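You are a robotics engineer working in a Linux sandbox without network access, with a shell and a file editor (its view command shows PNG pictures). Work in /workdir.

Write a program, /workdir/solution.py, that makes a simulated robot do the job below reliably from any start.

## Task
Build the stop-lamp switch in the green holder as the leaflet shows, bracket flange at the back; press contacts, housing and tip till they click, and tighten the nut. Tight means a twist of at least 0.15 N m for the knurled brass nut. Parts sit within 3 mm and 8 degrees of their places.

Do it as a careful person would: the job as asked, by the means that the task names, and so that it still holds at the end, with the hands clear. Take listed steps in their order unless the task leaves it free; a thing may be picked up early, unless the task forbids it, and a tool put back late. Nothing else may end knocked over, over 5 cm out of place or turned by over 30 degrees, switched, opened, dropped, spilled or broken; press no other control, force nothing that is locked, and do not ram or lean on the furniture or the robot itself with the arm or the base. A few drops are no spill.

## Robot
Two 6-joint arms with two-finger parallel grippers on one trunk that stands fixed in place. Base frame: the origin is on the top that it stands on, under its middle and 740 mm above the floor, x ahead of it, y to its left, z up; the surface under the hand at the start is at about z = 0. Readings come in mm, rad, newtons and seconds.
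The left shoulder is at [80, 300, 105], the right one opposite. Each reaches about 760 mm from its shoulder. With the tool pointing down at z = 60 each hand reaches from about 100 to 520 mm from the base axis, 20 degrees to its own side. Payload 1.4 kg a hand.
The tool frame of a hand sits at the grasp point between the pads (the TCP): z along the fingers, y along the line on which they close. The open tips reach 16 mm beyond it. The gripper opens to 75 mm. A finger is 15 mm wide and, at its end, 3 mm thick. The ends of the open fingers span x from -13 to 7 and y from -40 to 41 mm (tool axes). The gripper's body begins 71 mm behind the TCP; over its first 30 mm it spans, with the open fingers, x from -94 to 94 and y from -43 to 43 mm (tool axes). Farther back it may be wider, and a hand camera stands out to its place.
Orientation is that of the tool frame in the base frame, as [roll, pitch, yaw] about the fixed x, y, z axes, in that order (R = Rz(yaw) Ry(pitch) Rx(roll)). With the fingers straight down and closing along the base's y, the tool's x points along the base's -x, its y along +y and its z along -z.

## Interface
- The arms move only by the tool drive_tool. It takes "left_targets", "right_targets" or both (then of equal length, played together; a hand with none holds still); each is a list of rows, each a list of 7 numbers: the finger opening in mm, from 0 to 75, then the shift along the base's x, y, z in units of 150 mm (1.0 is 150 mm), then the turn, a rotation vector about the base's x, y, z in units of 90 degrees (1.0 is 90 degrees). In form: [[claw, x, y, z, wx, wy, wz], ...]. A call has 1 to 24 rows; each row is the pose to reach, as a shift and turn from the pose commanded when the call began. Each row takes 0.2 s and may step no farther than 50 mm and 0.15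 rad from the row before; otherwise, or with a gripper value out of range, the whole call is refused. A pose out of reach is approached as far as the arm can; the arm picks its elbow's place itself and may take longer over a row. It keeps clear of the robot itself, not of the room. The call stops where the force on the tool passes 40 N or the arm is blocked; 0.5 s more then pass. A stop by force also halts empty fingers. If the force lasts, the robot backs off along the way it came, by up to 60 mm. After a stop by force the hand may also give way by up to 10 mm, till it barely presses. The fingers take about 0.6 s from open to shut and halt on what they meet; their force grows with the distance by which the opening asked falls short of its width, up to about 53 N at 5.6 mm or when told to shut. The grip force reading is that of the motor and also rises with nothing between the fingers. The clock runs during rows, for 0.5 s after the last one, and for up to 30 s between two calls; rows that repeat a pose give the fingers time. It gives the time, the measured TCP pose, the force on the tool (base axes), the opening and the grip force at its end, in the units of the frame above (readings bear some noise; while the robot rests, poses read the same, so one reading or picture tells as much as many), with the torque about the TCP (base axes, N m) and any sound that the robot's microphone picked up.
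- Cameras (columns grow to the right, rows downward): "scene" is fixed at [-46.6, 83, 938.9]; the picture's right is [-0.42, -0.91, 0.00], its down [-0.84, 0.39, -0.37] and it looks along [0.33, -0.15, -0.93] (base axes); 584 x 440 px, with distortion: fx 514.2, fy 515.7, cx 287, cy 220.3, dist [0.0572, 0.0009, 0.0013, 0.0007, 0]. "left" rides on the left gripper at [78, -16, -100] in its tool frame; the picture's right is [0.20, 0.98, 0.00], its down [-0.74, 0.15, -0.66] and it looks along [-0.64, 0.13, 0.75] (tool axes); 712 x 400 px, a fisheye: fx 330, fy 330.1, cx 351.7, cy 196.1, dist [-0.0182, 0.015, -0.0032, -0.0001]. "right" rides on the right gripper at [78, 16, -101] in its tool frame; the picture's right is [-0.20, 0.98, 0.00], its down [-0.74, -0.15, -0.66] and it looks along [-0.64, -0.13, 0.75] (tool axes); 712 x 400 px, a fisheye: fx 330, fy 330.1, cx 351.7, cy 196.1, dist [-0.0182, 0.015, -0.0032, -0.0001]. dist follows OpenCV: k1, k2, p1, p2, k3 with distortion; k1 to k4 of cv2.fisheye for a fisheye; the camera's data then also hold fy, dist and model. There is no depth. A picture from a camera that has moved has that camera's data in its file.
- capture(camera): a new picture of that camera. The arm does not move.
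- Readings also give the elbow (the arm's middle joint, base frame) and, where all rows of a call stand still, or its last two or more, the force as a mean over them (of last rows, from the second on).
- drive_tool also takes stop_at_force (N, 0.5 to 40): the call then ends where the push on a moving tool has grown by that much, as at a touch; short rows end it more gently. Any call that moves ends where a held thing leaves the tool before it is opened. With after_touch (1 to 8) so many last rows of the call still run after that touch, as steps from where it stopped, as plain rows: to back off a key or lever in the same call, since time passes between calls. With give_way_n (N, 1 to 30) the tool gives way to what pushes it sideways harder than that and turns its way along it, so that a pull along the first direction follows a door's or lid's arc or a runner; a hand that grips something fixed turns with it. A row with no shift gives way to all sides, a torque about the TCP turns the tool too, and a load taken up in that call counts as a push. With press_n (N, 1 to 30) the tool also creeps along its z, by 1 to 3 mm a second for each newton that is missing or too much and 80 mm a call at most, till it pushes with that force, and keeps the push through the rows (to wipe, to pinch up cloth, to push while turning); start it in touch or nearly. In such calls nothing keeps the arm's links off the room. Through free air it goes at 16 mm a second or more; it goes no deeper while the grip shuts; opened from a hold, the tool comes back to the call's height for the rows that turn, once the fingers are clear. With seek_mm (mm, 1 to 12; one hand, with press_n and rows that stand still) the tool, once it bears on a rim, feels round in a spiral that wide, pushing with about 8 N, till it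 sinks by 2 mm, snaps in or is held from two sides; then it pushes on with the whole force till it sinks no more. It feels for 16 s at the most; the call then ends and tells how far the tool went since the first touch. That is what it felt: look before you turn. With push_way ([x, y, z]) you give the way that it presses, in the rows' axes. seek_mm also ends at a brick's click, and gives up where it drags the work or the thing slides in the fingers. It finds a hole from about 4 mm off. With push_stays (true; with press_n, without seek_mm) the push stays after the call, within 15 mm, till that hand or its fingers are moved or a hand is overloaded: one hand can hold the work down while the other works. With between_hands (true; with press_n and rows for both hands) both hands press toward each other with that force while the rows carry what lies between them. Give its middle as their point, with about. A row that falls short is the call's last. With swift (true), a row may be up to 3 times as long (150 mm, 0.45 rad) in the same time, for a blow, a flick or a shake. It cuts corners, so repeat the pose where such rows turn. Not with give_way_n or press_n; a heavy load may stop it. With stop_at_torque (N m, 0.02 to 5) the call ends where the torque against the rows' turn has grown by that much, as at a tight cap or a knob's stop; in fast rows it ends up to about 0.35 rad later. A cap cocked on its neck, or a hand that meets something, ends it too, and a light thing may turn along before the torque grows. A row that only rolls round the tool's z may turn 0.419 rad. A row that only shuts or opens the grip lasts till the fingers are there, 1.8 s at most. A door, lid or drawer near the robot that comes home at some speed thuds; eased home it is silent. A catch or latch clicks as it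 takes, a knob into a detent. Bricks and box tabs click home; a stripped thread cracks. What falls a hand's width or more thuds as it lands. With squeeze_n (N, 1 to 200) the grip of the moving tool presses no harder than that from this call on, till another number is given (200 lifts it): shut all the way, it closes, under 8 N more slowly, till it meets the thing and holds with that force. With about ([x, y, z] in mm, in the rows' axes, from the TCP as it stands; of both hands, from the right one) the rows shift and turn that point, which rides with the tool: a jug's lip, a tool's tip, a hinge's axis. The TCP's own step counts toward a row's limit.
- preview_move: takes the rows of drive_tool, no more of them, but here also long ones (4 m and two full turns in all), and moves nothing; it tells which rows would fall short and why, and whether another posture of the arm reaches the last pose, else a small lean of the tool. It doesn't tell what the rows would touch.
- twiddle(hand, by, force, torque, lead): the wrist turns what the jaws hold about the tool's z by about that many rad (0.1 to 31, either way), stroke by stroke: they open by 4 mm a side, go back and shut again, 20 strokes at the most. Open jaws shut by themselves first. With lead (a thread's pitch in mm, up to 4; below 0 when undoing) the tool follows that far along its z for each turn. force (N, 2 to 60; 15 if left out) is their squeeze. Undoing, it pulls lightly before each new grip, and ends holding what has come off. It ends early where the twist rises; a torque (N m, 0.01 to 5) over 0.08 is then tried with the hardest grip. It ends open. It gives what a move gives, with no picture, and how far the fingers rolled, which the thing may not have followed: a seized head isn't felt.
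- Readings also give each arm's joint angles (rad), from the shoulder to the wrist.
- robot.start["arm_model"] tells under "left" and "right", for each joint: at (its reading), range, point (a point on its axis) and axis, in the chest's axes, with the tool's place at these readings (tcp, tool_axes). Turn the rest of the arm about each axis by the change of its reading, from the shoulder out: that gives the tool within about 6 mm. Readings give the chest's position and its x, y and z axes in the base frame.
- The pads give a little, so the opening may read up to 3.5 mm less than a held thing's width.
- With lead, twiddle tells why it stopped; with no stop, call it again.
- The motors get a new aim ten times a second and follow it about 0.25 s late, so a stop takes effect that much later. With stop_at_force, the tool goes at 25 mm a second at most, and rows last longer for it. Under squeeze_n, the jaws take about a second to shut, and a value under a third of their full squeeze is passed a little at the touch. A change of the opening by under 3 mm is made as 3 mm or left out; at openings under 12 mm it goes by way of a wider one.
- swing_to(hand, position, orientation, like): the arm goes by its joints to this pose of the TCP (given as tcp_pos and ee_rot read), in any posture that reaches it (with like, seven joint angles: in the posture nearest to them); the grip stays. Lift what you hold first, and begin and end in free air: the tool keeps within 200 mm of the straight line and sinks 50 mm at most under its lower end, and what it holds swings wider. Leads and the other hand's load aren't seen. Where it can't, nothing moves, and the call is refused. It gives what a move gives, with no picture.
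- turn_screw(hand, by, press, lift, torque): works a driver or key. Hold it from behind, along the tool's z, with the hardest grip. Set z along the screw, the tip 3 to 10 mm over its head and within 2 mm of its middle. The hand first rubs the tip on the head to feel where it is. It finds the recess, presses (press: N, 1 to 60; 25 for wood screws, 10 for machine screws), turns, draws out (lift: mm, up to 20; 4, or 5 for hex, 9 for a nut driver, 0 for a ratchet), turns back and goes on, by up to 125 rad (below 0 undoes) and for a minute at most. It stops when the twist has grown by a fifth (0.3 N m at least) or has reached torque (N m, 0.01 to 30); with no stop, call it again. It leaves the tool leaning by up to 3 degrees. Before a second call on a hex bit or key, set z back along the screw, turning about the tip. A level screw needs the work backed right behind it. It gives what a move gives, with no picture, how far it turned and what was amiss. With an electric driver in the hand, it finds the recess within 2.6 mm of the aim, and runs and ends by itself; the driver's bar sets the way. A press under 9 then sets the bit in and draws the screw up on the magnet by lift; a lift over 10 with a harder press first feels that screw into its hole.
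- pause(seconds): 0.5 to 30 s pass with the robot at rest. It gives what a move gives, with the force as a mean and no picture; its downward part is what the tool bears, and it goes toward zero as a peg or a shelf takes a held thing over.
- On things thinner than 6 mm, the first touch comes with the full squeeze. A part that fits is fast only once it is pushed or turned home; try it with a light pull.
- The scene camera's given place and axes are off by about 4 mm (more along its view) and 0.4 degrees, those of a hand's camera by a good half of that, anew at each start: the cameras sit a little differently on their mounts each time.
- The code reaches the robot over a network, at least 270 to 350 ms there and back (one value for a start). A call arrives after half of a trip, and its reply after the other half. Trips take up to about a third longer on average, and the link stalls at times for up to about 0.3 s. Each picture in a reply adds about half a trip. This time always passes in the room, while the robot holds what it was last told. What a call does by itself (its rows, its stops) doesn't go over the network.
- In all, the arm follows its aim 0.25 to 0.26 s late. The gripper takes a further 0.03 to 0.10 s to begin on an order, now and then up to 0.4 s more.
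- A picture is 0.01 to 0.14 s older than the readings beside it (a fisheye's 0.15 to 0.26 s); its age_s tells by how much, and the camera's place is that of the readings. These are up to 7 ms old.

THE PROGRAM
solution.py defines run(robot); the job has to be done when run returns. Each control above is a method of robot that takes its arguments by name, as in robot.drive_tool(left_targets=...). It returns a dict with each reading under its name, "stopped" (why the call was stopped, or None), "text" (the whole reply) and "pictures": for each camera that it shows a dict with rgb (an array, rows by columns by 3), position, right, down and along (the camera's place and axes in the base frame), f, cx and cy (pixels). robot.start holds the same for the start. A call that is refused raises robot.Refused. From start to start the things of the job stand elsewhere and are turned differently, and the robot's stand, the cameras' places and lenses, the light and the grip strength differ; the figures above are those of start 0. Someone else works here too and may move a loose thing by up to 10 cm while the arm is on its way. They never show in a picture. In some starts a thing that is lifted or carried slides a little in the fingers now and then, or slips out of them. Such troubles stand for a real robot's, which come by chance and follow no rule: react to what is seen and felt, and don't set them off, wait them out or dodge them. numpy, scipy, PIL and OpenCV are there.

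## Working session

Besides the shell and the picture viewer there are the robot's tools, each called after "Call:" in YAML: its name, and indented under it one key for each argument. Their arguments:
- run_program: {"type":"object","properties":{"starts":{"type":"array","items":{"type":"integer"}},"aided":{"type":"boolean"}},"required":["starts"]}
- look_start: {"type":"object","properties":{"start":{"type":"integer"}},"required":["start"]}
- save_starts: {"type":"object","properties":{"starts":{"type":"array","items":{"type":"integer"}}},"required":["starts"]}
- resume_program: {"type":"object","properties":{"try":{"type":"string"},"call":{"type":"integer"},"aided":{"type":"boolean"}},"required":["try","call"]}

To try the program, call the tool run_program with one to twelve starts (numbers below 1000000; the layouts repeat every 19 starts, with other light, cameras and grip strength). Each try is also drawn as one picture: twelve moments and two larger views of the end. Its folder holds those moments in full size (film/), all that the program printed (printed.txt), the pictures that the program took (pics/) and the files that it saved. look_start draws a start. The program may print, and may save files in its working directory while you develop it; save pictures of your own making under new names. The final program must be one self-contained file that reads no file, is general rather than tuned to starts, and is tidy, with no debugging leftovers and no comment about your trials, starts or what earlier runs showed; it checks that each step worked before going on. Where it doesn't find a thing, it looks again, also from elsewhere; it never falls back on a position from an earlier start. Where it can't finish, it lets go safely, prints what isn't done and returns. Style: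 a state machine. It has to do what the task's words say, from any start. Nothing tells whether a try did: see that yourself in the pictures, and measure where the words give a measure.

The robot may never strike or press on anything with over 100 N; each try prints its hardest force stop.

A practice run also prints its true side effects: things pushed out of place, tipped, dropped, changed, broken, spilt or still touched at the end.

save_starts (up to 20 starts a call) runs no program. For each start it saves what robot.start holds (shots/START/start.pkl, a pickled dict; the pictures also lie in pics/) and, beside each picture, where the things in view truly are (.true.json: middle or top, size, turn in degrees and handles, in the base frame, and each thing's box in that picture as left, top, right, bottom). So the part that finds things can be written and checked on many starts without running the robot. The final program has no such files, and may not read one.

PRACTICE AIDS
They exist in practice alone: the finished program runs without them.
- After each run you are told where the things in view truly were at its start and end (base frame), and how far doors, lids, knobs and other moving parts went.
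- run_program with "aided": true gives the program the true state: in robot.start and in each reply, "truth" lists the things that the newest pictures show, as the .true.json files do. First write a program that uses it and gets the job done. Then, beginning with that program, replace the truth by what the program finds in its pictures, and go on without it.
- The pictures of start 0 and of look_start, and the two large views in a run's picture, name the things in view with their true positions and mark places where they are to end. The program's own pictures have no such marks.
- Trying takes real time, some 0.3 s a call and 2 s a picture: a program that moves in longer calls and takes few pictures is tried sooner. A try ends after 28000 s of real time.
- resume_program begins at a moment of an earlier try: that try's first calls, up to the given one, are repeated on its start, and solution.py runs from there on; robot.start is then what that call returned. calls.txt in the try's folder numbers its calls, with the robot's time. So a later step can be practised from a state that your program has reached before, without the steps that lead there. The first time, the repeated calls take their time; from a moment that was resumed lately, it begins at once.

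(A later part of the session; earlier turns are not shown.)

```bash
cd /workdir && cat src/f_find.py && cat src/h_setup.py
```

```text
# ---------------------------------------------------------------------------- finding things

def lying_flat(shift, yaw):
    """Firmness of a pose that may slide and turn on the table."""
    return stiffness([shift, shift, 0.05], [0.001, 0.001, yaw])


def blobs(view, tint, height, smallest, largest):
    """Places of the patches of a colour whose area, in mm^2 at that height, is in a range."""
    mask = np.uint8(view.tint(tint) > 0.5)
    _, _, stats, centres = cv2.connectedComponentsWithStats(mask)
    found = []
    for area, pixel in zip(stats[1:, 4], centres[1:]):
        if area >= 3 and view.ray(pixel)[2] < -0.35:
            point = view.at_height(pixel, height)
            if smallest <= area * (norm(point - view.eye) / view.focal[0]) ** 2 <= largest:
                found.append(point)
    return found


def holder_candidates(view):
    """Poses of the holder that the scene picture allows, the likeliest first."""
    fits = []
    for point in blobs(view, "green", 20, 400, 4500):
        if not 120 < point[0] < 520 or abs(point[1]) > 450:
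            continue
        place = pose(point * [1, 1, 0])
        pixel = view.project(place[:3, 3])
        search = Search(view, pixel, 12, span_in(view, HOLDER, place))
        tries = [(*search.peak(search.edge_scores(HOLDER, place @ spun(Z, yaw))), yaw)
                 for yaw in np.arange(-45, 46, 5) * DEG]
        score, shift, yaw = max(tries, key=lambda t: t[0])
        start = pose(view.at_height(pixel + shift, 0), turn(Z * yaw))
        fit = fit_thing([view], HOLDER, start, lying_flat(5, 0.1), reaches=NARROW)
        fits.append((score + fit.agreement, fit.pose))
    return sorted(fits, key=lambda f: -f[0])


def register(bench, view, names=("holder", "rack", "stand"), rough=False):
    """Fits a hand camera's pose to the fixtures in its picture; False if they don't show."""
    others = [thing for name, thing in bench.things.items() if name not in names] + bench.loads()
    fixtures = [bench.things[name] for name in names if name in bench.things]
    counts = [len(view.seen_edges(*thing, others)[0]) * (norm(thing[1][:3, 3] - view.eye) < 330)
              for thing in fixtures]
    if sum(counts) < 70 and not rough:
        return False
    clearest = fixtures[int(np.argmax(counts))]
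    fixtures = [thing for thing, count in zip(fixtures, counts) if count or rough]
    prior, fits = view.pose, []
    for depth, radius in ((0, 56), (-7, 56), (7, 56)) if rough else ((0, 0), (0, 16), (-3, 16), (3, 16)):
        view.pose = shifted(prior, depth * unit(clearest[1][:3, 3] - prior[:3, 3]))
        if radius:
            aim_camera(view, *clearest, radius, np.arange(-8, 9, 2) * DEG if rough else (0,))
        firmness = stiffness(12, 0.06) if rough else stiffness(2, 0.01)
        fits.append(fit_camera(view, fixtures, firmness, others, prior=None if rough else prior))
        if fits[-1].agreement > 0.78:
            break
    fit = max(fits, key=lambda f: f.agreement)
    view.registered = fit.agreement > 0.55 and fit.count > 70
    view.pose = fit.pose if view.registered else prior
    if fit.agreement < 0.72 or norm(gap(fit.pose, prior)[:3]) > 2.2: note("register", view.arm.side, len(fits), round(fit.agreement, 2), fit.count, show(gap(fit.pose, prior)))  # dev
    if view.registered:
        view.arm.learn(view, fit.information)
    return view.registered


def colour_of(bench, view, kind, name):
    """Where a picture has the kind's colour, where it is open, and where known things have it too."""
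    known = [thing for key, thing in bench.things.items() if key != name]
    trunk = cv2.dilate(view.mask([thing for thing in known if thing[0] in (MAST, FOOT)]), np.ones((11, 11), np.uint8))
    opened = np.float32(1 - (cv2.dilate(view.mask(view.hands()) | trunk, np.ones((7, 7), np.uint8)) | view.blind))
    alike = view.mask(known, tint=kind.tint)
    if kind.tint == "white":
        alike |= view.mask(known, tint="grey")
    alike = np.float32(cv2.dilate(alike, np.ones((3, 3), np.uint8)))
    return view.tint(kind.tint) * opened * (1 - alike), opened, alike


def seeds(bench, view, kind, name):
    """Places, at the height of the kind's middle, where a picture shows a patch that may be it."""
    colour = colour_of(bench, view, kind, name)[0]
    mask = cv2.morphologyEx(np.uint8(colour > 0.45), cv2.MORPH_CLOSE, np.ones((3, 3), np.uint8))
    _, _, stats, centres = cv2.connectedComponentsWithStats(mask)
    height, found = carry(kind.rests[0], kind.centre)[2], []
    for area, pixel in zip(stats[1:, 4], centres[1:]):
        if area < 6 or view.ray(pixel)[2] > -0.5:
            continue
        point = view.at_height(pixel, height)
        share = area / (view.scale_at(point) * kind.size) ** 2
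        near = 10 < point[0] < bench.holder[0, 3] + 230 and -420 < point[1] - bench.holder[1, 3] < 350
        if 0.035 < share < 1.6 and near and not bench.floor.beyond[bench.floor.cell(point)]:
            found.append(point)
    return found


def view_merit(view, kind, point):
    """How well a picture shows a thing at a place: large, from above and uncovered."""
    ring = point + kind.size / 2 * np.array([[0, 0, 0], [1, 0, 0], [-1, 0, 0], [0, 1, 0], [0, -1, 0]])
    free = view.shows(view.project(ring), 6) & ~view.hidden(ring, (), 2)
    steep = -unit(point - view.eye)[2]
    return view.scale_at(point) * free[0] * free.mean() ** 3 * min(1, 1.4 * steep) ** 2


class Finder:
    """Tries poses of one thing on the part of a picture around a point."""

    def __init__(self, bench, view, kind, name, point, radius):
        self.bench, self.view, self.kind, self.name = bench, view, kind, name
        self.pixel, scale = view.project(point), view.scale_at(point)
        self.search = Search(view, self.pixel, radius * scale + 2, 0.75 * kind.size * scale + 12)
        colour, opened, self.alike = colour_of(bench, view, kind, name)
        self.colour, self.opened = self.search.cut(colour), self.search.cut(opened * (1 - self.alike))
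        self.others = bench.near(point, 90, skip=(name,))

    def fill(self, place):
        return self.search.fill_scores(self.kind.shape, place, self.kind.tint, self.colour, self.opened)

    def slide(self, place):
        """The best score of a pose slid over its level, and that pose."""
        score, shift = self.search.peak(self.search.edge_scores(self.kind.shape, place) + 0.6 * self.fill(place))
        middle = carry(place, self.kind.centre)
        return score, shifted(place, self.view.at_height(self.view.project(middle) + shift, middle[2]) - middle)

    def judge(self, place):
        """Fits a pose to the edges; its score from 0 to 1 and the fitted pose."""
        firmness = stiffness([3, 3, 0.03], self.kind.play(place, 0.001), pivot=place[:3, :3] @ self.kind.centre)
        place = fit_thing([self.view], self.kind.shape, place, firmness, self.others, (4, 3, 2.2, 1.6, 1.6)).pose
        return self.score(place), place

    def score(self, place):
        """How well a pose explains the picture, from 0 to 1."""
        middle = carry(place, self.kind.centre)
        shift = np.round(self.view.project(middle) - self.pixel).astype(int).clip(-self.search.radius, self.search.radius)
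        centred = shifted(place, self.view.at_depth(self.view.project(middle) - shift, middle) - middle)
        fill = self.fill(centred)[shift[1] + self.search.radius, shift[0] + self.search.radius]
        outline = self.view.mask([(self.kind.shape, place)])
        share = 0.45 * (1 - (outline * self.alike).sum() / (outline.sum() + 1))
        score = (0.55 * self.own_edges(place) + share * fill) / (0.6 + 0.89 * share)
        housed = any(norm(carry(home, self.kind.centre) - middle) < 9 for home in homes(self.bench, self.kind))
        inside = 0 if housed else -self.bench.distance(carry(place, self.kind.shape.skin(3)), (self.name,), 0)
        return float(score * min(1, 0.3 + self.setting(outline)) * np.clip(1.2 - 0.2 * inside, 0.4, 1))

    def own_edges(self, place):
        """The share of a pose's edges that the picture shows, other than those of known things."""
        view = self.view
        points, tangents = view.seen_edges(self.kind.shape, place, self.others)
        if len(points) < 4:
            return 0.0
        pixels, normals, _ = view.outline(place, points, tangents)
        shown = view.edges_shown(pixels, normals)
        known, across = self.known_edges
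        apart = pixels[:, None] - known
        beside = (np.abs((apart * across).sum(axis=2)) < 1.3) & (np.linalg.norm(apart, axis=2) < 3.5)
        explained = (beside & (np.abs(normals @ across.T) > 0.95)).any(axis=1)
        return shown[~explained].sum() / max(25, len(points) - 0.5 * explained.sum())

    def known_edges(self):
        """Pixels and normals of the edges of the things round about."""
        found = [(np.zeros((0, 2)),) * 2]
        for thing in self.others:
            points, tangents = self.view.seen_edges(*thing, [other for other in self.others if other[1] is not thing[1]])
            found += [self.view.outline(thing[1], points, tangents)[:2]] if len(points) else []
        return [np.vstack(column) for column in zip(*found)]

    def setting(self, outline):
        """How much of what lies round an outline is table, or known things."""
        view = self.view
        ring = cv2.dilate(outline, np.ones((15, 15), np.uint8)) > cv2.dilate(outline, np.ones((5, 5), np.uint8))
        known = cv2.dilate(view.mask(self.others + view.hands()), np.ones((5, 5), np.uint8)) | view.blind
        return np.maximum(view.tint("table"), known)[ring].sum() / (ring.sum() + 1)

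    def marked(self, place):
        """By how many points the marks that a pose promises are shown rather than missing.

        The marks of a round thing are on its ends and tell nothing from the side.
        """
        view, shape = self.view, self.kind.shape
        if self.kind.fold == 0 and abs(unit(view.eye - place[:3, 3]) @ place[:3, 2]) < 0.42:
            return 0
        points, tangents = shape.points[shape.first_mark:], shape.tangents[shape.first_mark:]
        keep = ~shape.hides(points, carry(inverse(place), view.eye)) & ~view.hidden(carry(place, points), self.others)
        return (view.edges_shown(*view.outline(place, points[keep], tangents[keep])[:2]) - 0.4).sum() if keep.any() else 0

    def refind(self, place):
        return self.judge(self.slide(place)[1])

    def best(self, rests, levels=None):
        """The best of all turns of some rests, on the table or on a fixture."""
        tries = []
        for rest in rests:
            height = carry(rest, self.kind.centre)[2]
            for level in self.levels(height) if levels is None else levels:
                foot = self.view.at_height(self.pixel, level + height) - height * Z
                tries += [self.slide(pose(foot, turn(Z * yaw)) @ rest) for yaw in self.kind.yaws(rest)]
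        tries.sort(key=lambda t: -t[0])
        return max((self.judge(place) for _, place in tries[:4]), key=lambda t: t[0])

    def levels(self, height):
        levels = {0.0}
        for level in (0, 8, 20):
            top = self.bench.support(self.view.at_height(self.pixel, level + height))
            if abs(top - level) < 7:
                levels.add(round(top, 1))
        return levels


def homes(bench, kind):
    """Poses on the fixtures that are made for a kind of part."""
    rack, stand = (bench.things.get(name, (None, None))[1] for name in ("rack", "stand"))
    places = {"contact": [(rack, (0, y, 6)) for y in (-42, -4, 4, 42)],
              "plunger": [(rack, (0, y, 14.9)) for y in (-37.3, 37.3)],
              "washer": [(stand, (0, -32.3, 17))] + [(stand, (0, y, 4.9)) for y in (-12, -4, 4, 11)]}
    return [shifted(fixture, fixture[:3, :3] @ point) for key, entries in places.items() if KINDS[key] is kind
            for fixture, point in entries if fixture is not None]


def clusters(bench, views, kind, name):
    """One point for each place where the pictures show the kind's colour."""
    points = [(view_merit(view, kind, point), point) for view in views for point in seeds(bench, view, kind, name)]
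    kept = []
    for merit, point in sorted(points, key=lambda p: -p[0]):
        if merit > 0.3 and all(norm(point - other) > 4 + 0.25 * kind.size for other in kept):
            kept.append(point)
    return kept


def sighting(bench, views, kind, name, point, attempt):
    """The pose that attempt(finder) gives near a point, scored in the two pictures that show it best."""
    ranked = sorted(views, key=lambda view: -view_merit(view, kind, point))[:2]
    ranked = [view for view in ranked if view_merit(view, kind, point) > 0.3]
    if not ranked:
        return 0.0, None
    score, place = attempt(Finder(bench, ranked[0], kind, name, point, 3 + 0.25 * kind.size))
    if len(ranked) > 1 and score > 0.25:
        second = Finder(bench, ranked[1], kind, name, carry(place, kind.centre), 2.5).refind(place)[0]
        areas = [share * view.mask([(kind.shape, place)]).sum() + 1 for share, view in zip((0.6, 0.4), ranked)]
        score = np.average([score, second], weights=areas)
    return score, place


def overhang(bench, kind, name, place):
    """How far the middle of a thing lies beyond the points at which it touches the table and other things."""
    skin, middle = carry(place, kind.shape.skin(2)), carry(place, kind.centre)
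    gaps = [shape.distance(carry(inverse(at), skin)) for shape, at in bench.near(middle, kind.size, (name,))]
    touching = skin[np.min(gaps + [skin[:, 2]], axis=0) < 2.2]
    if len(touching) == 0:
        return kind.size
    return max(0, -cv2.pointPolygonTest(cv2.convexHull(np.float32(touching[:, :2])), tuple(middle[:2]), True))


def leaning(bench, views, kind, name, point):
    """The best pose with any tilt that two pictures allow near a point, and its score."""
    finders = [Finder(bench, view, kind, name, point, 6 + 0.25 * kind.size) for view in views]
    downs, tries = [], []
    for index, height in enumerate(np.linspace(-0.99, 0.99, 80)):
        down = np.r_[np.sqrt(1 - height ** 2) * turn(Z * 2.4 * index)[:2, 0], height]
        if any(angle_between(twin[:3, :3] @ down, other) < 14 * DEG for twin in kind.twins(24) for other in downs):
            continue
        downs.append(down)
        for yaw in np.arange(18) * 20 * DEG:
            rotation = turn(Z * yaw) @ turn_onto(down, -Z)
            scores, places = zip(*(finder.slide(pose(point - rotation @ kind.centre, rotation)) for finder in finders))
            middle, apart = meeting([view.eye for view in views], [carry(place, kind.centre) for place in places])
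            tries.append((sum(scores) - 0.04 * apart, pose(middle - rotation @ kind.centre, rotation)))
    found = []
    for _, start in sorted(tries, key=lambda t: -t[0])[:14]:
        firmness = stiffness(2, 0.12, pivot=start[:3, :3] @ kind.centre)
        place = hunt(views, kind, start, firmness, finders[0].others).pose
        place = shifted(place, max(0, -carry(place, kind.corners)[:, 2].min()) * Z)
        score = np.mean([finder.score(place) for finder in finders])
        found.append((score - 0.025 * overhang(bench, kind, name, place), place))
    return max(found, key=lambda f: f[0])


def at_home(bench, views, kind, name, home):
    point = carry(home, kind.centre)
    broadside = [view for view in views if not kind.shape.sheets or abs(unit(point - view.eye) @ home[:3, 1]) > 0.2]
    return sighting(bench, broadside or views, kind, name, point, lambda finder: finder.refind(home))


def candidates(bench, views, kind, name, rests, levels=None):
    return [sighting(bench, views, kind, name, point, lambda finder: finder.best(rests, levels))
            for point in clusters(bench, views, kind, name)]


def locate_fixture(bench, views, name):
    """The pose of the rack or the stand that best fits all pictures of it, or None."""
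    kind, fits = KINDS[name], []
    for score, place in sorted(candidates(bench, views, kind, name, [pose()], [0.0]), key=lambda f: -f[0])[:4]:
        if score > 0.5:
            place = pose(place[:3, 3] * [1, 1, 0], turn(Z * heading(place[:3, 0])))
            near = [view for view in views if view.registered and view_merit(view, kind, place[:3, 3]) > 0.4]
            if near:
                clearest = max(near, key=lambda view: view_merit(view, kind, place[:3, 3]))
                place = Finder(bench, clearest, kind, name, carry(place, kind.centre), 9).slide(place)[1]
                fits.append(fit_thing(near, kind.shape, place, lying_flat(4, 0.05), bench.near(place[:3, 3], 150)))
    note("fixture", name, [(round(f.agreement, 2), f.count, show_pose(bench, f.pose)) for f in fits])  # dev
    fit = max(fits, key=lambda f: f.agreement, default=None)
    return fit.pose if fit is not None and fit.agreement > 0.45 else None


def locate(bench, views, kind, name, rests):
    """The (score, pose) pairs that the pictures offer for a part, the best first."""
    twins = [place[:3, 3] for key, (shape, place) in bench.things.items() if key != name and shape is kind.shape]

    def ranked(found):
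        return sorted((f for f in found if f[0] > 0 and all(norm(f[1][:3, 3] - twin) > 8 for twin in twins)),
                      key=lambda f: -f[0])

    found = ranked(at_home(bench, views, kind, name, home) for home in homes(bench, kind))
    if not found or found[0][0] < 0.62:
        found = ranked(found + candidates(bench, views, kind, name, rests))
    note("locate", name, len(found), [(round(s, 2), show_pose(bench, p)) for s, p in found[:3]])  # dev
    return found


# ---------------------------------------------------------------------------- looking about

class Trouble(Exception):
    """A step could not be done."""


CALIBRATION_LOOKS = [(255, 0, 0, 0, 0), (230, 50, 0, 0, 0.3), (200, 95, 0, 0, 0), (205, 20, 20, 5, -0.4),
                     (205, -45, 0, 0, -0.3), (200, -95, 0, 0, 0), (205, -20, -18, 5, 0.4), (200, 0, 0, 22, 0)]


def fit_mounts(bench):
    """Draws both hands back and finds their cameras' seats from the open and the narrow fingers."""
    for arm in (bench.right, bench.left):
        views = [(View(bench.robot.start["pictures"][arm.side]), arm.opening)]
        arm.grip = 14.0
        arm.travel([bench.parking(arm)])
        views.append((arm.look(), arm.opening))
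        score = arm.fit_mount(views)
        note(arm.side, "mount", round(score, 2), arm.mount[:3, 3].round(2))  # dev


def calibrate(bench, arm):
    """Looks at the holder from many postures to learn the arm's errors; gives the pictures."""
    views = []
    for distance, spin, tilt, lean, aside in CALIBRATION_LOOKS:
        goal = bench.outlook(arm, carry(bench.holder, 15 * Z), distance, spin * DEG * arm.sign,
                             tilt * DEG, lean * DEG, (aside, -0.22, 1))
        if goal is not None and bench.go(arm, goal):
            view = bench.look(arm)
            if (len(arm.sightings) > 3 and register(bench, view)) or register(bench, view, rough=True):
                views.append(view)
    return views


def look_at(bench, arm, target, distance, spins, sights):
    """A picture of a place on the table, or None if the hand can't get a view of it."""
    for sight, spin in itertools.product(sights, spins):
        goal = bench.outlook(arm, target, distance, spin * DEG * arm.sign, sight=sight)
        if goal is not None and bench.go(arm, goal):
            view = bench.look(arm)
            register(bench, view)
            return view
    return None


def sweep(bench, arm, shift=0):
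    """Yields pictures of the arm's half of the table."""
    for index, y in enumerate((-270, -140, -10) if arm is bench.right else (120, 250)):
        for x in (130, 260, 390)[::1 if index % 2 == 0 else -1]:
            target = np.array([x + shift, bench.holder[1, 3] + y - shift, 0])
            target[0] = max(target[0], arm.base[0] + np.sqrt(max(0, 160 ** 2 - (target[1] - arm.base[1]) ** 2)))
            spins = (60, 100, 0, -60) if x < 200 else (0, 50, -50, 100)
            view = look_at(bench, arm, target, 225, spins[::-1] if shift else spins, [(0, -0.17, 1)])
            if view is not None:
                yield view


def look_round(bench, point, distance, turned=0):
    """Yields pictures of a place from two sides, taken by the hand that is better placed for it."""
    arms = sorted((bench.right, bench.left), key=lambda arm: norm(point - arm.base) - 90 * arm.sign)
    for side in (1, -1):
        spins = side * np.roll((45, 80, 15, 120), -turned)
        for sights, arm in itertools.product(([(0, -0.3, 1)], [(0.55, -0.1, 1), (-0.55, -0.1, 1)]), arms):
            view = look_at(bench, arm, point, distance, spins, sights)
            if view is not None:
                yield view
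                break


def inspect(bench, kind, name, place, view, turned):
    """Looks closely at what may be a part in a view, however it lies; its score and its pose."""
    point = carry(place, kind.centre)
    views = (list(look_round(bench, point, 185, turned)) + [view])[:2]
    found = [sighting(bench, views, kind, name, point, lambda finder: finder.best(kind.rests))]
    found += [at_home(bench, views, kind, name, home) for home in homes(bench, kind)
              if norm(carry(home, kind.centre) - point) < 15]
    score, place = max(found, key=lambda f: f[0])
    if len(views) == 2 and 0.2 < score < 0.75 and bench.distance(carry(place, kind.corners), (name,)) < 8:
        tilted_score, tilted = leaning(bench, views, kind, name, carry(place, kind.centre))
        note("leaning", round(score, 2), round(tilted_score, 2), show_pose(bench, tilted))  # dev
        if tilted_score > score + 0.09:
            score, place = tilted_score - 0.03, tilted
    note("inspect", name, round(score, 2), place is not None and show_pose(bench, place))  # dev
    if place is not None: snap(Dev.job, views, [(kind.shape, place)])  # dev
    return score, place


def search(bench, kind, name, leads, review):
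    """Looks for a part at some leads and round the first, then all over the table; its pose, or None.

    Each picture is first given to review. The longer the search lasts, the less clear a sighting has to be.
    """
    right, left = bench.right, bench.left
    right.grip = left.grip = 14.0
    beside = [lead + way for lead in leads[:1] for way in (70 * X, -70 * X, 70 * Y, -70 * Y)]
    rounds = [look_round(bench, spot * [1, 1, 0], 250) for spot in leads + beside]
    sweeps = [sweep(bench, arm, shift) for shift in (0, 50) for arm in (right, left)]
    inspected, best = 3 * bench.ruled_out, (0.0, None)
    for count, view in enumerate(itertools.chain(*rounds[:-2], *sweeps[:2], *rounds[-2:], *sweeps[2:])):
        review(view)
        for score, place in locate(bench, [view], kind, name, kind.rests)[:3]:
            centre = carry(place, kind.centre)
            expected = any(norm(centre - lead) < 15 for lead in leads[:1])
            visits = sum(norm(centre - other) < 12 for other in inspected)
            if score > (0.56 + 0.06 * visits if visits else 0.28 if expected else 0.42):
                inspected.append(centre)
                score, place = inspect(bench, kind, name, place, view, visits)
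                best = max(best, (score + 0.08 * expected, place), key=lambda found: found[0])
                if best[0] > 0.6:
                    break
        if best[0] > max(0.45, 0.6 - 0.007 * count):
            return best[1]
    return None
```

```bash
cd /workdir && cat src/e_bench.py
```

```text
# ---------------------------------------------------------------------------- the bench

class Floor:
    """Where the cameras have seen bare table, and how high whatever covers the rest may be."""

    CELL = 4
    CORNER = np.array([-120, -640])

    def __init__(self):
        self.free = np.zeros((210, 320), bool)
        self.cells = np.dstack([*np.indices(self.free.shape)]) * self.CELL + self.CORNER
        self.heights = np.zeros(self.free.shape, np.float32)

    def carve(self, view):
        points = np.dstack([self.cells, np.zeros(self.free.shape)])
        pixels = view.project(points)
        rays = unit(points - view.eye)
        bare = sample(cv2.erode(view.tint("table"), np.ones((3, 3))), pixels) > 0.6
        self.free |= bare & view.shows(pixels) & (rays[..., 2] < -0.45) & (rays @ view.pose[:3, 2] > 0.3)

    def outline(self, shape, place, grow):
        """The cells under a shape."""
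        mask = np.zeros(self.free.shape, np.uint8)
        for corners in shape.corners:
            hull = cv2.convexHull(np.float32(carry(place, corners)[:, :2] - self.CORNER)[:, ::-1] / self.CELL)
            cv2.fillConvexPoly(mask, hull.round().astype(np.int32), 1)
        return cv2.distanceTransform(1 - mask, cv2.DIST_L2, 3) <= grow / self.CELL

    def explain(self, shape, place):
        top = min(60, carry(place, np.vstack(shape.corners))[:, 2].max())
        self.free |= self.outline(shape, place, 7 + 0.25 * top)

    def update(self, behind):
        """Large covered patches are the leaflets, leaning back from x = behind on, or the wall.

        Thin patches are things whose rims the views have worn away.
        """
        covered = cv2.morphologyEx(np.uint8(~self.free), cv2.MORPH_OPEN, np.ones((3, 3), np.uint8))
        large = cv2.morphologyEx(covered, cv2.MORPH_OPEN, np.ones((15, 15), np.uint8)) > 0
        large = (cv2.dilate(np.uint8(large), np.ones((7, 7), np.uint8)) & covered) > 0
        leaning = large & (self.cells[..., 0] > behind)
        run = np.zeros(self.free.shape)
        for row in range(1, len(run)):
            run[row] = (run[row - 1] + self.CELL) * leaning[row]
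        edges = self.cells[0, self.free[(self.cells[:, 0, 0] > 170) & (self.cells[:, 0, 0] < 440)].argmax(axis=1), 1]
        wall = self.cells[..., 1] <= np.clip(np.median(edges) - 8, -620, -428)
        thin = np.uint8(~self.free) > cv2.dilate(covered, np.ones((5, 5), np.uint8))
        thin = thin & (cv2.blur(np.float32(thin), (5, 5)) > 0.1)
        small = ((covered > 0) & ~large) | (cv2.dilate(np.uint8(thin), np.ones((5, 5), np.uint8)) > 0)
        self.heights = np.where(wall, 600, np.maximum(run * 1.45, 36 * small).clip(0, 270))
        self.beyond = cv2.erode(np.uint8(large), np.ones((7, 7), np.uint8)) > 0
        self.levels = np.r_[5:45:10, 50:300:15]
        self.gaps = np.array([cv2.distanceTransform(np.uint8(self.heights < level), cv2.DIST_L2, 5)
                              for level in self.levels]) * self.CELL - self.CELL / 2

    def cell(self, points):
        row, column = ((np.asarray(points)[..., :2] - self.CORNER) / self.CELL).round().astype(int).T
        return row.clip(0, self.free.shape[0] - 1), column.clip(0, self.free.shape[1] - 1)

    def distance(self, points):
        """About how far the points are from the things that no model explains."""
        aside = self.gaps[(slice(None), *self.cell(points))]
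        above = points[:, 2] - self.levels[:, None] - 5
        return np.where(aside > 0, np.hypot(aside, above.clip(0)), above).min(axis=0)


class Bench:
    """The two arms, all that is known to stand on the table, and safe ways between it."""

    def __init__(self, robot):
        self.robot = robot
        self.right, self.left = Arm(robot, "right"), Arm(robot, "left")
        self.floor = Floor()
        self.things = {"mast": (MAST, pose())}
        for arm in (self.right, self.left):
            self.things[arm.side + " foot"] = (FOOT, pose([*arm.base[:2], 0]))
        self.held, self.shunned, self.ruled_out = {}, [], []
        self.ceiling = 55

    @property
    def holder(self):
        return self.things["holder"][1]

    def other(self, arm):
        return self.left if arm is self.right else self.right

    def put(self, name, shape, place):
        self.things[name] = (shape, place)

    def loads(self):
        return [(self.held[arm.side][0], arm.tool @ self.held[arm.side][1])
                for arm in (self.right, self.left) if arm.side in self.held]

    def look(self, arm):
        view = arm.look()
        view.other_hands = self.other(arm).solids()
        return view

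    def look_from_above(self):
        view = View(self.robot.capture(camera="scene")["pictures"]["scene"])
        view.other_hands = self.right.solids() + self.left.solids()
        return view

    def support(self, point):
        """The height of the fixtures' top, or of the table, under a point."""
        top, foot = np.array([[point[0], point[1], 40.0]]), np.array([point[0], point[1], 0.0])
        shares = [shape.first_hits(carry(inverse(place), top), carry(inverse(place), foot), 0)[0]
                  for shape, place in self.fixtures()]
        return 40 * (1 - min([1] + shares))

    def fixtures(self):
        return [self.things[name] for name in ("holder", "rack", "stand") if name in self.things]

    def near(self, point, radius, skip=()):
        """The things that come within about a radius of a point."""
        found = []
        for name, (shape, place) in self.things.items():
            local = (point - place[:3, 3]) @ place[:3, :3]
            if name not in skip and norm(local - local.clip(shape.low, shape.high)) < radius:
                found.append((shape, place))
        return found

    def distance(self, points, skip=(), limit=60):
        """The least distance of some points from the known things."""
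        middle = points.mean(axis=0)
        radius = np.linalg.norm(points - middle, axis=1).max()
        return min([limit] + [shape.distance(carry(inverse(place), points)).min()
                              for shape, place in self.near(middle, radius + limit, skip)])

    def room(self, points, skip=(), limit=60):
        """The least distance of some points from all that stands on the table."""
        return min(self.distance(points, skip, limit), self.floor.distance(points).min())

    def finger_gap(self, tool, opening, skip=(), things=None):
        """How far the fingers keep from the table and the known things, finely measured."""
        fingers = [tool @ place for place in finger_places(opening)]
        points = np.vstack([carry(place, FINGER_SKIN) for place in fingers])
        least = min(8, points[:, 2].min()) if things is None else 8
        for shape, place in self.near(tool[:3, 3], 75 + opening / 2, skip) if things is None else things:
            local = carry(inverse(place), points)
            local = local[((local > shape.low - 8) & (local < shape.high + 8)).all(axis=1)]
            apart = shape.distance(local).min() if len(local) else 8
            if apart < least + 3 and shape not in (MAST, FOOT):
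                skin = shape.skin(2)
                skin = skin[((skin > local.min(axis=0) - 8) & (skin < local.max(axis=0) + 8)).all(axis=1)] if len(local) else skin
                apart = min([apart] + [FINGER.distance(carry(inverse(finger) @ place, skin)).min(initial=8) for finger in fingers])
            least = min(least, apart)
        return float(least)

    def body_gap(self, arm, joints, skip=()):
        """How far the palm, the camera and the links keep from the table, the things and the upper arm."""
        palm, balls = carry(arm.true.forward(joints)[0], arm.palm.skin(18)), arm.balls(joints)
        links = np.array([self.floor.distance(balls[3:]), MAST.distance(balls[3:])]) - BALL_RADII[3:]
        own = cdist(palm, balls[:5]) - BALL_RADII[:5] - np.where(arm.palm.skin(18)[:, :1] > 30, -3, 10)
        return float(min(palm[:, 2].min(), self.room(palm, skip), links.min(), own.min()))

    def arm_gap(self, arm, joints, other_joints=None):
        """How far one arm keeps from the other, less the distance that the robot itself wants."""
        other = self.other(arm)
        postures = [(arm, joints), (other, other.joints if other_joints is None else other_joints)]
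        balls = [a.balls(q) for a, q in postures]
        solids = [a.solids(a.true.forward(q)[0]) for a, q in postures]
        hands = [np.vstack([carry(place, shape.skin(18)) for shape, place in hand]) for hand in solids]
        gaps = [(cdist(*balls) - BALL_RADII - BALL_RADII[:, None]).min()]
        gaps += [(cdist(hand, centres) - BALL_RADII).min() for hand, centres in zip(hands, balls[::-1])]
        if np.linalg.norm(hands[0] - solids[1][-1][1][:3, 3], axis=1).min() < 220:
            gaps += [shape.distance(carry(inverse(place), hands[0])).min() for shape, place in solids[1]]
        return float(min(gaps)) - 12

    def clearance(self, arm, joints, other_joints=None):
        """How far an arm in a posture, with its load, keeps from everything."""
        tool = arm.true.forward(joints)[0]
        solids = arm.solids(tool, max(arm.opening, arm.grip))[:2]
        if arm.side in self.held:
            shape, seat = self.held[arm.side]
            solids.append((shape, tool @ seat))
        points = np.vstack([carry(place, shape.skin(7)) for shape, place in solids])
        return min(points[:, 2].min() - self.ceiling, self.room(points), self.body_gap(arm, joints),
                   self.arm_gap(arm, joints, other_joints))

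    def raised(self, arm, joints, rise, inward=0):
        """A posture with the hand higher and nearer the arm's base, leaning if it has to."""
        tool = arm.true.forward(joints)[0]
        radial = unit((tool[:3, 3] - arm.base) * [1, 1, 0])
        for lean in np.arange(0, 60, 4) * DEG:
            aim = nudged(tool, np.r_[rise * Z - inward * radial, np.cross(radial, Z) * lean])
            result = arm.true.solve(aim, joints)
            if arm.true.room(result) > 0.02:
                return result
        return None

    def over(self, arm, tool):
        """The posture well above a pose of the tool from which the hand comes down to it, or None."""
        joints = arm.reach(tool)
        rise = max(14, self.ceiling + 16 - carry(tool, FINGER_ENDS)[:, 2].min())
        return None if joints is None else self.raised(arm, joints, rise)

    def hand_room(self, arm, tool, lift, name, margin):
        """The body's least gap on the way down to a pose at a part; it ends at the first gap under the margin."""
        least = np.inf
        for share in (0, 1, 0.5, None):
            joints = self.over(arm, shifted(tool, lift * Z)) if share is None else arm.reach(shifted(tool, share * lift * Z))
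            least = -1 if joints is None else min(least, self.body_gap(arm, joints, (name,)))
            if least < margin:
                return least
        other = self.other(arm)
        crowded = norm(tool[:3, 3] - other.base) < 380 and self.arm_gap(arm, joints, self.parking(other)) < 6
        return -1 if crowded else least

    def path_clear(self, arm, waypoints, margin):
        """Whether the way keeps the margin; near its ends, as much of it as they have."""
        postures = [waypoints[0]]
        for a, b in zip(waypoints, waypoints[1:]):
            count = int(np.abs((b - a) * [450, 400, 350, 250, 200, 130]).max() / 14) + 1
            postures += [a + (b - a) * (i + 1) / count for i in range(count)]
        ends = [self.clearance(arm, joints) for joints in (postures[0], postures[-1])]
        count = len(postures) - 1
        for index in sorted(range(1, count), key=lambda i: -(i & -i)):
            needed = min(margin, ends[0] + 2 * index - 3, ends[1] + 2 * (count - index) - 3)
            if self.clearance(arm, postures[index]) < needed:
                return False
        return True

    def route(self, arm, goal, margin=14, start=None):
        """Joint waypoints from where the arm is to a posture, over and round the things.

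        A detour draws the hand inward, or keeps only a share of the arm's swing toward the mast.
        """
        start = arm.joints if start is None else start
        if self.path_clear(arm, [start, goal], margin):
            return [goal]
        heights = [arm.true.forward(joints)[0][2, 3] for joints in (start, goal)]
        detours = (0, 1), (60, 1), (130, 1), (0, 0.75), (0, 0.5)
        for ends, (inward, swing), level in itertools.product(((1, 1), (1, 0), (0, 1)), detours, (70, 85, 100, 130, 165, 210)):
            vias = []
            for joints, height in zip((start, goal), heights):
                top = self.raised(arm, joints, max(level - height, 0))
                pull = min(inward, norm((arm.true.forward(joints)[0][:3, 3] - arm.base)[:2]) - 200)
                vias.append([top])
                if top is not None and (pull > 0 or swing < 1):
                    vias[-1].append(self.raised(arm, top, 0, pull) if pull > 0 else top * [swing, 1, 1, 1, 1, 1])
            path = ends[0] * vias[0] + ends[1] * vias[1][::-1] + [goal]
            if all(joints is not None for joints in path) and self.path_clear(arm, [start] + path, margin):
                return path
        return None

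    def go(self, arm, goal, margin=14):
        """Takes an arm to a posture, after the other arm has made room if it must."""
        path = None if self.arm_gap(arm, goal) < 5 else self.route(arm, goal, margin)
        other = self.other(arm)
        if path is None and np.abs(other.joints - self.parking(other)).max() > 0.15:
            aside = self.route(other, self.parking(other), 8) or self.route(other, self.parking(other), 2)
            if aside is not None:
                other.travel(aside)
                path = self.route(arm, goal, margin)
        if path is None and self.arm_gap(arm, goal) >= 0:
            path = self.route(arm, goal, 4)
        if path is not None:
            arm.travel(path)
        return path is not None

    def parking(self, arm):
        point = arm.base * [1, 1, 0] + [190, 70 * (arm is self.left), 125]
        return arm.reach(pose(point, arm.attitude(point, 0)))

    def outlook(self, arm, target, distance, spin=0.0, tilt=0.0, lean=0.0, sight=(0, -0.25, 1)):
        """A posture, free once the other arm is parked, in which the camera sees a point in a given direction."""
        for farther in (0, 20, 45, 80):
            for extra in np.arange(0, 50, 4) * DEG:
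                rotation = arm.attitude(target, spin, lean + extra, tilt)
                eye = target - (distance + farther) * rotation @ arm.mount[:3, :3] @ unit(sight)
                joints = arm.reach(pose(eye - rotation @ arm.mount[:3, 3], rotation))
                if joints is not None:
                    if self.clearance(arm, joints, self.parking(self.other(arm))) > 16:
                        return joints
                    break
        return None
```

```bash
cd /workdir && sed -n 1,420p src/i_job.py
```

```text
# ---------------------------------------------------------------------------- the leaflet

class Step:
    """One part of the leaflet: its seat on its host and the gates that it passes on the way there.

    A gate is a height on the part's axis and a point of another thing that it has to meet.
    It is passed once the part has gone on by the entry.
    """

    def __init__(self, name, kind, host, seat, gates, drop=0.0, push=0.0, squeeze=40, yaw=0.0, entry=3.0):
        self.name, self.kind, self.host, self.seat, self.gates = name, KINDS[kind], host, seat, gates
        self.drop, self.push, self.squeeze, self.yaw, self.entry = drop, push, squeeze, yaw, entry


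PLUNGER_TOP, NECK_TOP = ("plunger", (0, 0, 41)), ("housing", (0, 0, 51))
STEPS = [
    Step("base", "base", "holder", (0, 0, 11), [(0, "holder", (0, 0, 23))]),
    Step("right contact", "contact", "base", (0, -9, 4.2), [(0, "base", (0, -9, 18.2))], push=28, squeeze=50),
    Step("left contact", "contact", "base", (0, 9, 4.2), [(0, "base", (0, 9, 18.2))], push=28, squeeze=50),
    Step("spring", "spring", "base", (0, 0, 18.2), [(0, "base", (0, 0, 28))], drop=4.5),
    Step("slider", "slider", "base", (0, 0, 27.6), [(0, "base", (0, 0, 32.1))], drop=1.0),
    Step("plunger", "plunger", "slider", (0, 0, 9.4), [(0, "slider", (0, 0, 15.9))]),
    Step("housing", "housing", "base", (0, 0, 14), [(0, *PLUNGER_TOP), (33, *PLUNGER_TOP), (0, "base", (0, 0, 18.2))],
         push=28, squeeze=50),
    Step("bracket", "bracket", "housing", (0, 0, 34.9), [(0, *PLUNGER_TOP), (0, *NECK_TOP)], drop=1.5,
         yaw=2.5 * DEG),
    Step("washer", "washer", "housing", (0, 0, 36.9), [(0, *PLUNGER_TOP), (0, *NECK_TOP)], drop=6),
    Step("nut", "nut", "housing", (0, 0, 43.9), [(0, *PLUNGER_TOP), (0, *NECK_TOP)]),
    Step("tip", "tip", "plunger", (0, 0, 34), [(0, *PLUNGER_TOP)], push=28, entry=0.2)]
NUT_DOWN, NUT_TWIST, NUT_OPENING, STROKE = 38.9, 0.2, 33.0, 120 * DEG
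FIRST_CONVICTION = 4
SEARCH_ORDER = ["housing", "tip", "base", "right contact", "left contact", "slider", "bracket", "nut",
                "plunger", "spring", "washer"]


# ---------------------------------------------------------------------------- the job

class Job:
    """The state machine. Each state is a method that returns the next state."""

    MOST_TRIES = 12

    def __init__(self, robot):
        self.bench = Bench(robot)
        self.todo, self.done = list(STEPS), []
        self.tries = self.jams = self.misses = self.conviction = 0
        self.hold = self.goal = None
        self.leads = {step.name: [] for step in STEPS}
        self.views, self.twists, self.heights = [], [], []
        self.surveyed = self.watching = self.threaded = self.clicked = False

    def run(self, state=None):
        state = state or self.set_up
        while state is not None:
            checkpoint(self, state)  # dev
            try:
                state = state()
            except Exception as trouble:
                print(f"{self.step.name if self.todo else 'end'}: {trouble}")
                note("TROUBLE", Dev.state, trouble if isinstance(trouble, (Stopped, Trouble)) else traceback.format_exc())  # dev
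                state = None if state == self.park else self.park if state == self.give_up else self.again(self.recover)
        print("Not done: " + ", ".join(step.name for step in self.todo) if self.todo else "The switch is built.")

    def again(self, state, share=1.0):
        """The state in which to try once more, as long as the step has tries left."""
        self.tries += share
        return state if self.tries < self.MOST_TRIES else self.give_up

    @property
    def step(self):
        return self.todo[0]

    # ------------------------------------------------------------------------ states

    def set_up(self):
        """Finds the cameras' seats, the holder and the arms' errors, and looks over the table."""
        bench = self.bench
        if not self.tries:
            fit_mounts(bench)
        above = bench.look_from_above()
        places = holder_candidates(above)
        if not places:
            raise Trouble("the holder doesn't show")
        bench.put("holder", HOLDER, places[self.tries // 2 % len(places)][1])
        self.map_floor([above, View(bench.robot.start["pictures"]["scene"])])
        self.views = []
        for arm in (bench.left, bench.right):
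            arm.sightings = []
            views = calibrate(bench, arm)
            if len(views) < 4:
                raise Trouble("the hand cameras don't find the holder")
            self.map_floor(views)
            self.views += views + list(sweep(bench, arm))
            if arm is bench.left:
                bench.go(arm, bench.parking(arm))
        return self.survey

    def survey(self):
        """Finds the fixtures and the parts in the pictures taken so far."""
        bench, views = self.bench, self.views
        self.map_floor(views)
        for name in ("rack", "stand"):
            place = locate_fixture(bench, views, name)
            if place is not None:
                bench.put(name, KINDS[name].shape, place)
        for view in views:
            if not view.registered and not register(bench, view):
                view.pose = view.arm.true.forward(view.joints)[0] @ view.arm.mount
        for step in sorted(STEPS, key=lambda step: SEARCH_ORDER.index(step.name)):
            found = locate(bench, views, step.kind, step.name, step.kind.rests[:1])
            for rank, (score, place) in enumerate(found[:3]):
                centre, leads = carry(place, step.kind.centre), self.leads[step.name]
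                if score > (0.55 if rank else 0.3) and all(norm(centre - lead) > 40 for lead in leads):
                    leads.append(centre)
            if found and found[0][0] > 0.62:
                bench.put(step.name, step.kind.shape, found[0][1])
        self.map_floor([])
        self.views, bench.ceiling, self.surveyed = [], 45, True
        return self.next_part

    def next_part(self):
        self.tries = self.jams = self.misses = 0
        self.hold = self.goal = None
        self.threaded = self.clicked = False
        self.conviction = FIRST_CONVICTION
        self.bench.shunned, self.bench.ruled_out = [], []
        return self.find if self.todo else self.park

    def find(self):
        """Makes sure that the step's part has a known pose."""
        bench, step = self.bench, self.step
        if step.name not in bench.things:
            place = search(bench, step.kind, step.name, self.leads[step.name], self.review)
            if place is None:
                self.tries += self.MOST_TRIES // 2
                raise Trouble("it is nowhere to be seen")
            bench.put(step.name, step.kind.shape, place)
            bench.floor.explain(step.kind.shape, place)
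            self.map_floor([])
            self.conviction = FIRST_CONVICTION
        return self.plan

    def plan(self):
        """Chooses the hand, the grip and whether the part has to be put down on the way."""
        bench, step = self.bench, self.step
        place, seat = bench.things[step.name][1], self.seat_site()
        lift = max(26, seat.lift) if norm((place - seat.place)[:2, 3]) < 15 else 26
        way = best_way(bench, seat, source=Site(step.name, step.kind, place, lift))
        self.hold, self.goal, self.jams = *(way[:2] if way else (None, None)), 0
        return self.take if way else self.shove

    def shove(self):
        """Pushes a part that no grip fits over the table to where there is more room."""
        bench, step = self.bench, self.step
        place, way = bench.things[step.name][1], way_to_shove(bench, step.name, step.kind)
        if way is None:
            raise Trouble("no grip fits")
        arm, tool, shift = way
        note("shove", arm.side, show_pose(bench, tool), shift)  # dev
        arm.grip = 0.0
        self.approach(arm, tool, 25)
        tool = shifted(tool, carry(self.sight(arm), step.kind.centre) - carry(place, step.kind.centre))
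        arm.settle(shifted(tool, 18 * Z), 1.5)
        arm.lower(tool, TIP * Z, 12, -8, 1.5, 0.35, slack=3.2)
        tool = shifted(tool, (arm.tool[2, 3] - tool[2, 3]) * Z)
        if carry(tool, FINGER_ENDS)[:, 2].min() < bench.support(carry(place, step.kind.centre)) + 6:
            tool = shifted(tool, min(3, 0.25 * np.ptp(carry(place, step.kind.corners)[:, 2]) - 0.6) * Z)
            for share in (0, 0.5, 1, 0.85):
                arm.glide(shifted(tool, share * shift), 0.0)
        self.withdraw(arm, 15)
        self.forget_part(carry(place, step.kind.centre) + 0.8 * shift)
        return self.again(self.find)

    def take(self):
        """Brings the open fingers round the part, with a new look at each height."""
        bench, step, hold, arm = self.bench, self.step, self.hold, self.hold.arm
        arm.grip = hold.opening
        self.approach(arm, hold.tool, hold.site.lift)
        heights = carry(hold.place, step.kind.corners)[:, 2]
        gaps = {lift: bench.finger_gap(shifted(hold.tool, lift * Z), hold.opening, (step.name,))
                for lift in (-1.5, *range(6, 34, 3))}
        hover = 1.4 * (gaps[-1.5] < 0 and np.ptp(heights) < 3)
        narrows = max([0] + [lift + 2 for lift, apart in gaps.items() if apart < 4.5 and lift > 0])
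        above = max(narrows, heights.max() + 5 - carry(hold.tool, FINGER_ENDS)[:, 2].min())
        for lift in (above, hover + 1, hover):
            place = self.sight(arm)
            tool = place @ hold.twin @ hold.grip.pose
            if norm(gap(tool, hold.tool) * [1, 1, 1, 25, 25, 25]) > 6:
                self.withdraw(arm)
                return self.again(self.plan)
            if lift == hover + 1 and narrows:
                arm.settle(shifted(tool, above * Z), 0.8)
                if not arm.lower(tool, TIP * Z, above - 3, lift + 2, 3, 0.35, slack=3.2):
                    raise Trouble("a finger meets something beside it")
            miss = arm.settle(shifted(tool, lift * Z), 1.6 if lift > hover else 0.7)
            note("take", round(lift, 1), show(gap(shifted(tool, lift * Z), arm.tool)))  # dev
            if miss[2] < -3 and self.headroom(arm.tool) > 6:
                raise Trouble("the fingers can't get down beside it")
        if norm(miss) > 1.5:
            miss = self.dip(shifted(tool, hover * Z))
        lowest = shifted(tool, (1 - self.headroom(tool)) * Z)
        doubtful = self.misses and not hover and bench.finger_gap(lowest, hold.opening) > 0.5
        if (miss[2] < -1.5 or doubtful) and self.headroom(tool) > -1 and carry(lowest, HAND_ENDS)[:, 2].min() > 8:
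            self.feel_ground(lowest)
            miss = self.dip(shifted(tool, hover * Z))
        if miss[2] < -1.5 or norm(miss) > 3:
            raise Trouble("the fingers can't get down beside it")
        if hover:
            arm.lower(tool, TIP * Z, -0.6, -4, 0.8)
            note("touch", show(gap(tool, arm.tool)), arm.force)  # dev
        return self.grasp

    def grasp(self):
        """Shuts the fingers on the part, gently at first, lifts it and looks how it sits."""
        bench, step, hold, arm = self.bench, self.step, self.hold, self.hold.arm
        place, width = bench.things[step.name][1] @ hold.twin, hold.grip.width
        for squeeze in (4, step.squeeze):
            arm.set_grip(0, squeeze_n=squeeze)
        note("shut", arm.opening, width, arm.reply[arm.side + "_gripper_force"])  # dev
        centre = carry(place, step.kind.centre)
        if not min(width - 3.6, 0.8 * width) < arm.opening < width + 1.5:
            bench.ruled_out += [centre] * (arm.opening < 1 and self.misses > 1)
            self.misses += 1
            raise Trouble("the fingers didn't close on it as planned")
        seat = inverse(arm.tool) @ place
        aside = carry(seat, carry(hold.grip.pose, 12 * Z))[1]
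        bench.held[arm.side] = (step.kind.shape, shifted(seat, -aside * Y))
        self.forget_part()
        top = shifted(arm.tool, hold.site.lift * Z)
        sunk = bench.support(centre) - carry(place, step.kind.corners)[:, 2].min()
        if sunk > 3 and not arm.draw(sunk):
            raise Trouble("it doesn't come out")
        arm.glide(top)
        self.weigh(arm, [bench.look(arm)])
        return self.carry

    def carry(self):
        """Keeps to the plan if the hand has about the grip that was planned; else plans anew."""
        bench, arm = self.bench, self.hold.arm
        grip = self.grip()
        if self.goal is None or not grip.near(self.goal.grip):
            way = best_way(bench, self.seat_site(), arm=arm, grip=grip, toll=4 * self.jams)
            if way is None:
                return self.let_fall
            self.goal = way[0]
        self.hold = self.goal
        note("carry", show_hold(bench, self.hold))  # dev
        return self.align if self.hold.site.final else self.put_down

    def put_down(self):
        """Sets the part on the table, to be taken anew."""
        bench, hold, arm = self.bench, self.hold, self.hold.arm
        self.approach(arm, hold.tool, hold.site.lift)
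        self.weigh(arm, [bench.look(arm)])
        self.move_part(shifted(hold.place, 6 * Z))
        self.sink(hold.place, 4, hold.drop or -3, 1.2, 0.3)
        self.let_go(hold.place)
        if hold.site.tips_to:
            self.forget_part()
        return self.again(self.find, 0.5)

    def let_fall(self):
        """Lets a part that can't be set down slide from the fingers just over the table."""
        bench, step, arm = self.bench, self.step, self.hold.arm
        spot = next(free_spots(bench, step.name, step.kind, arm))
        tool = pose(spot, arm.attitude(spot, 0, 15 * DEG))
        points = np.vstack([FINGER_ENDS, carry(bench.held[arm.side][1], step.kind.corners)])
        tool = shifted(tool, (2 - carry(tool, points)[:, 2].min()) * Z)
        self.approach(arm, tool, 30)
        arm.glide(shifted(tool, 6 * Z), 0.9)
        arm.glide(tool)
        arm.set_grip(arm.opening + 14)
        self.forget_part(carry(tool, TIP * Z))
        del bench.held[arm.side]
        self.withdraw(arm, 15)
        return self.again(self.find)

    def align(self):
        """Brings the part over its seat and the left camera beside it, and measures the grip."""
        bench, step, hold = self.bench, self.step, self.hold
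        self.approach(bench.right, hold.tool, hold.site.lift)
        busy = [bench.right.reach(shifted(hold.tool, lift * Z)) for lift in (hold.site.lift, 0)] + [bench.right.joints]
        path = way_to_watch(bench, step.kind.shape, shifted(hold.place, hold.site.lift * Z), busy)
        self.watching = path is not None
        if path:
            bench.left.travel(path)
        self.observe()
        if not self.grip().near(hold.grip):
            return self.again(self.carry, 0.5)
        self.move_part(shifted(self.gates()[0][1], 9 * Z), 0.9)
        return self.insert

    def insert(self):
        """Leads the part through its gates, with a new look and a new try where it stalls."""
        step, hold = self.step, self.hold
        index, stalls, hold.arm.sounds = 0, 0, ""
        while index < len(step.gates):
            rise, place = self.gates()[index]
            if self.rise() > rise + 2 or stalls:
                if self.rise() > rise + 6.5 and index:
                    self.sink(place, self.rise() - rise - 2.5, 4, 2.5)
                self.move_part(shifted(place, 4 * Z))
                self.observe()
                rise, place = self.gates()[index]
                place = shifted(place, 0.7 * (stalls > 1) * turn(Z * (2.1 * stalls + self.jams)) @ X)
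            depth = min(step.entry + 1.5, rise - hold.drop)
            if self.sink(place, min(3, self.rise() - rise - 1), -depth, 1.1, 0.35) or self.rise() < rise - step.entry:
                index, stalls = index + 1, 0
            else:
                stalls += 1
                note("stall", index, round(self.rise() - rise, 1))  # dev
                if stalls > 4:
                    raise Trouble("it jams at the entry")
        place = self.seat() @ hold.twin
        enough = max(6.3, 7.7 - step.entry) if step.push else max(hold.drop + 2.2, rise - 6)
        for _ in range(3):
            self.sink(place, self.rise() - 2, hold.drop or -2.5, 1.8)
            note("sunk to", show(gap(self.part(), self.seat() @ hold.twin)))  # dev
            place = None if self.rise() < enough else self.wriggle(place)
            if place is None:
                break
        if self.rise() > enough:
            raise Trouble("it stops short of its seat")
        return self.press if step.push else self.release

    def press(self):
        """Pushes harder and harder, following the part as it gives, till it clicks."""
        step, arm = self.step, self.bench.right
        rest, start, joints = arm.command, arm.tool, arm.joints
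        for force in np.arange(4, step.push + 1, 4):
            if "snap" in arm.sounds:
                break
            advance = np.clip(start[2, 3] - arm.tool[2, 3] - 1, 0, 9)
            command = rest + arm.true.solve(shifted(start, -advance * Z), joints) - joints + arm.load(-force * Z)
            arm.send([(arm.command + command) / 2, command, command, command])
            note("press", force, arm.force, show(gap(self.part(), self.seat() @ self.hold.twin)))  # dev
        self.clicked = "snap" in arm.sounds
        rest = rest + arm.true.solve(shifted(start, min(0, arm.tool[2, 3] - start[2, 3] + 1) * Z), joints) - joints
        arm.send([rest + share * (arm.command - rest) for share in (0.75, 0.5, 0.25, 0, 0)])
        if not self.clicked and self.rise() > 0.7:
            raise Trouble("it doesn't click")
        return self.release

    def release(self):
        self.let_go(self.seat())
        return self.check

    def check(self):
        """Looks whether the part sits in its place, from two more sides if that isn't clear."""
        step = self.step
        if not (self.in_place(step, self.watch(), sure=self.clicked) or self.in_place(step, self.look_at_holder())):
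            raise Trouble("it doesn't sit in its place")
        return self.reach_nut if step.name == "nut" else self.tick_off

    def reach_nut(self):
        """Sets the open fingers round the nut."""
        bench, arm = self.bench, self.bench.right
        self.threaded, self.watching, arm.grip = True, False, NUT_OPENING
        bench.go(bench.left, bench.parking(bench.left), 8)
        self.approach(arm, self.nut_tool(0), 14)
        self.nut_height()
        arm.settle(shifted(self.nut_tool(0), 11 * Z), 1.3)
        self.twists, self.heights = [], []
        return self.run_down

    def run_down(self):
        """One stroke with a grip so light that the fingers slip when the nut is down."""
        arm = self.bench.right
        self.grip_nut(10)
        arm.glide(shifted(self.nut_tool(STROKE), -0.6 * Z), 0.0)
        self.twists.append(arm.twist)
        arm.set_grip(NUT_OPENING)
        self.heights.append(self.nut_height())
        note("stroke", round(self.heights[-1], 2), self.twists[-1])  # dev
        down = sum(height < NUT_DOWN + 0.6 for height in self.heights)
        if len(self.heights) > 11 and np.mean(self.heights[-7:-3]) - 0.5 < np.mean(self.heights[-3:]) < NUT_DOWN + 2.2:
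            down = 3
        if down > 2 or (down and self.twists[-1] > np.median(self.twists) + 0.08):
            return self.tighten
        if len(self.heights) > 24:
            raise Trouble("it doesn't run down the thread")
        return self.run_down

    def tighten(self):
        """Turns on in small steps with a firm grip, till the twist stays well over that of the free nut."""
        arm, free = self.bench.right, np.median(self.twists)
        self.grip_nut(50)
        for angle in np.arange(2, 110, 2) * DEG:
            arm.glide(self.nut_tool(angle), 0.0)
            twists = [arm.twist - free]
            while twists[0] > 1.3 * NUT_TWIST and len(twists) < 5:
                arm.send([arm.command] * 2)
                twists.append(arm.twist - free)
            note("tighten", round(angle / DEG), free, np.array(twists), show(gap(arm.tool, self.nut_tool(angle))))  # dev
            if len(twists) > 2 and np.mean(twists[2:]) > NUT_TWIST:
                arm.set_grip(NUT_OPENING)
                self.withdraw(arm, 15)
                print(f"nut: tightened with {np.mean(twists[2:]):.2f} N m")
                if self.nut_height() > NUT_DOWN + 2.5:
                    raise Trouble("it is tight but not down")
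                return self.tick_off
        arm.set_grip(NUT_OPENING)
        return self.run_down

    def tick_off(self):
        self.done.append(self.todo.pop(0).name)
        return self.next_part

    def recover(self):
        """Gets the hands clear and goes on from what is then known."""
        bench = self.bench
        if not self.surveyed:
            for arm in (bench.right, bench.left):
                arm.travel([bench.parking(arm)])
            return self.set_up
        arm = self.hold.arm if self.hold else min((bench.right, bench.left), key=lambda arm: arm.tool[2, 3])
        if self.hold and not self.threaded:
            bench.shunned.append(self.hold.tool)
```

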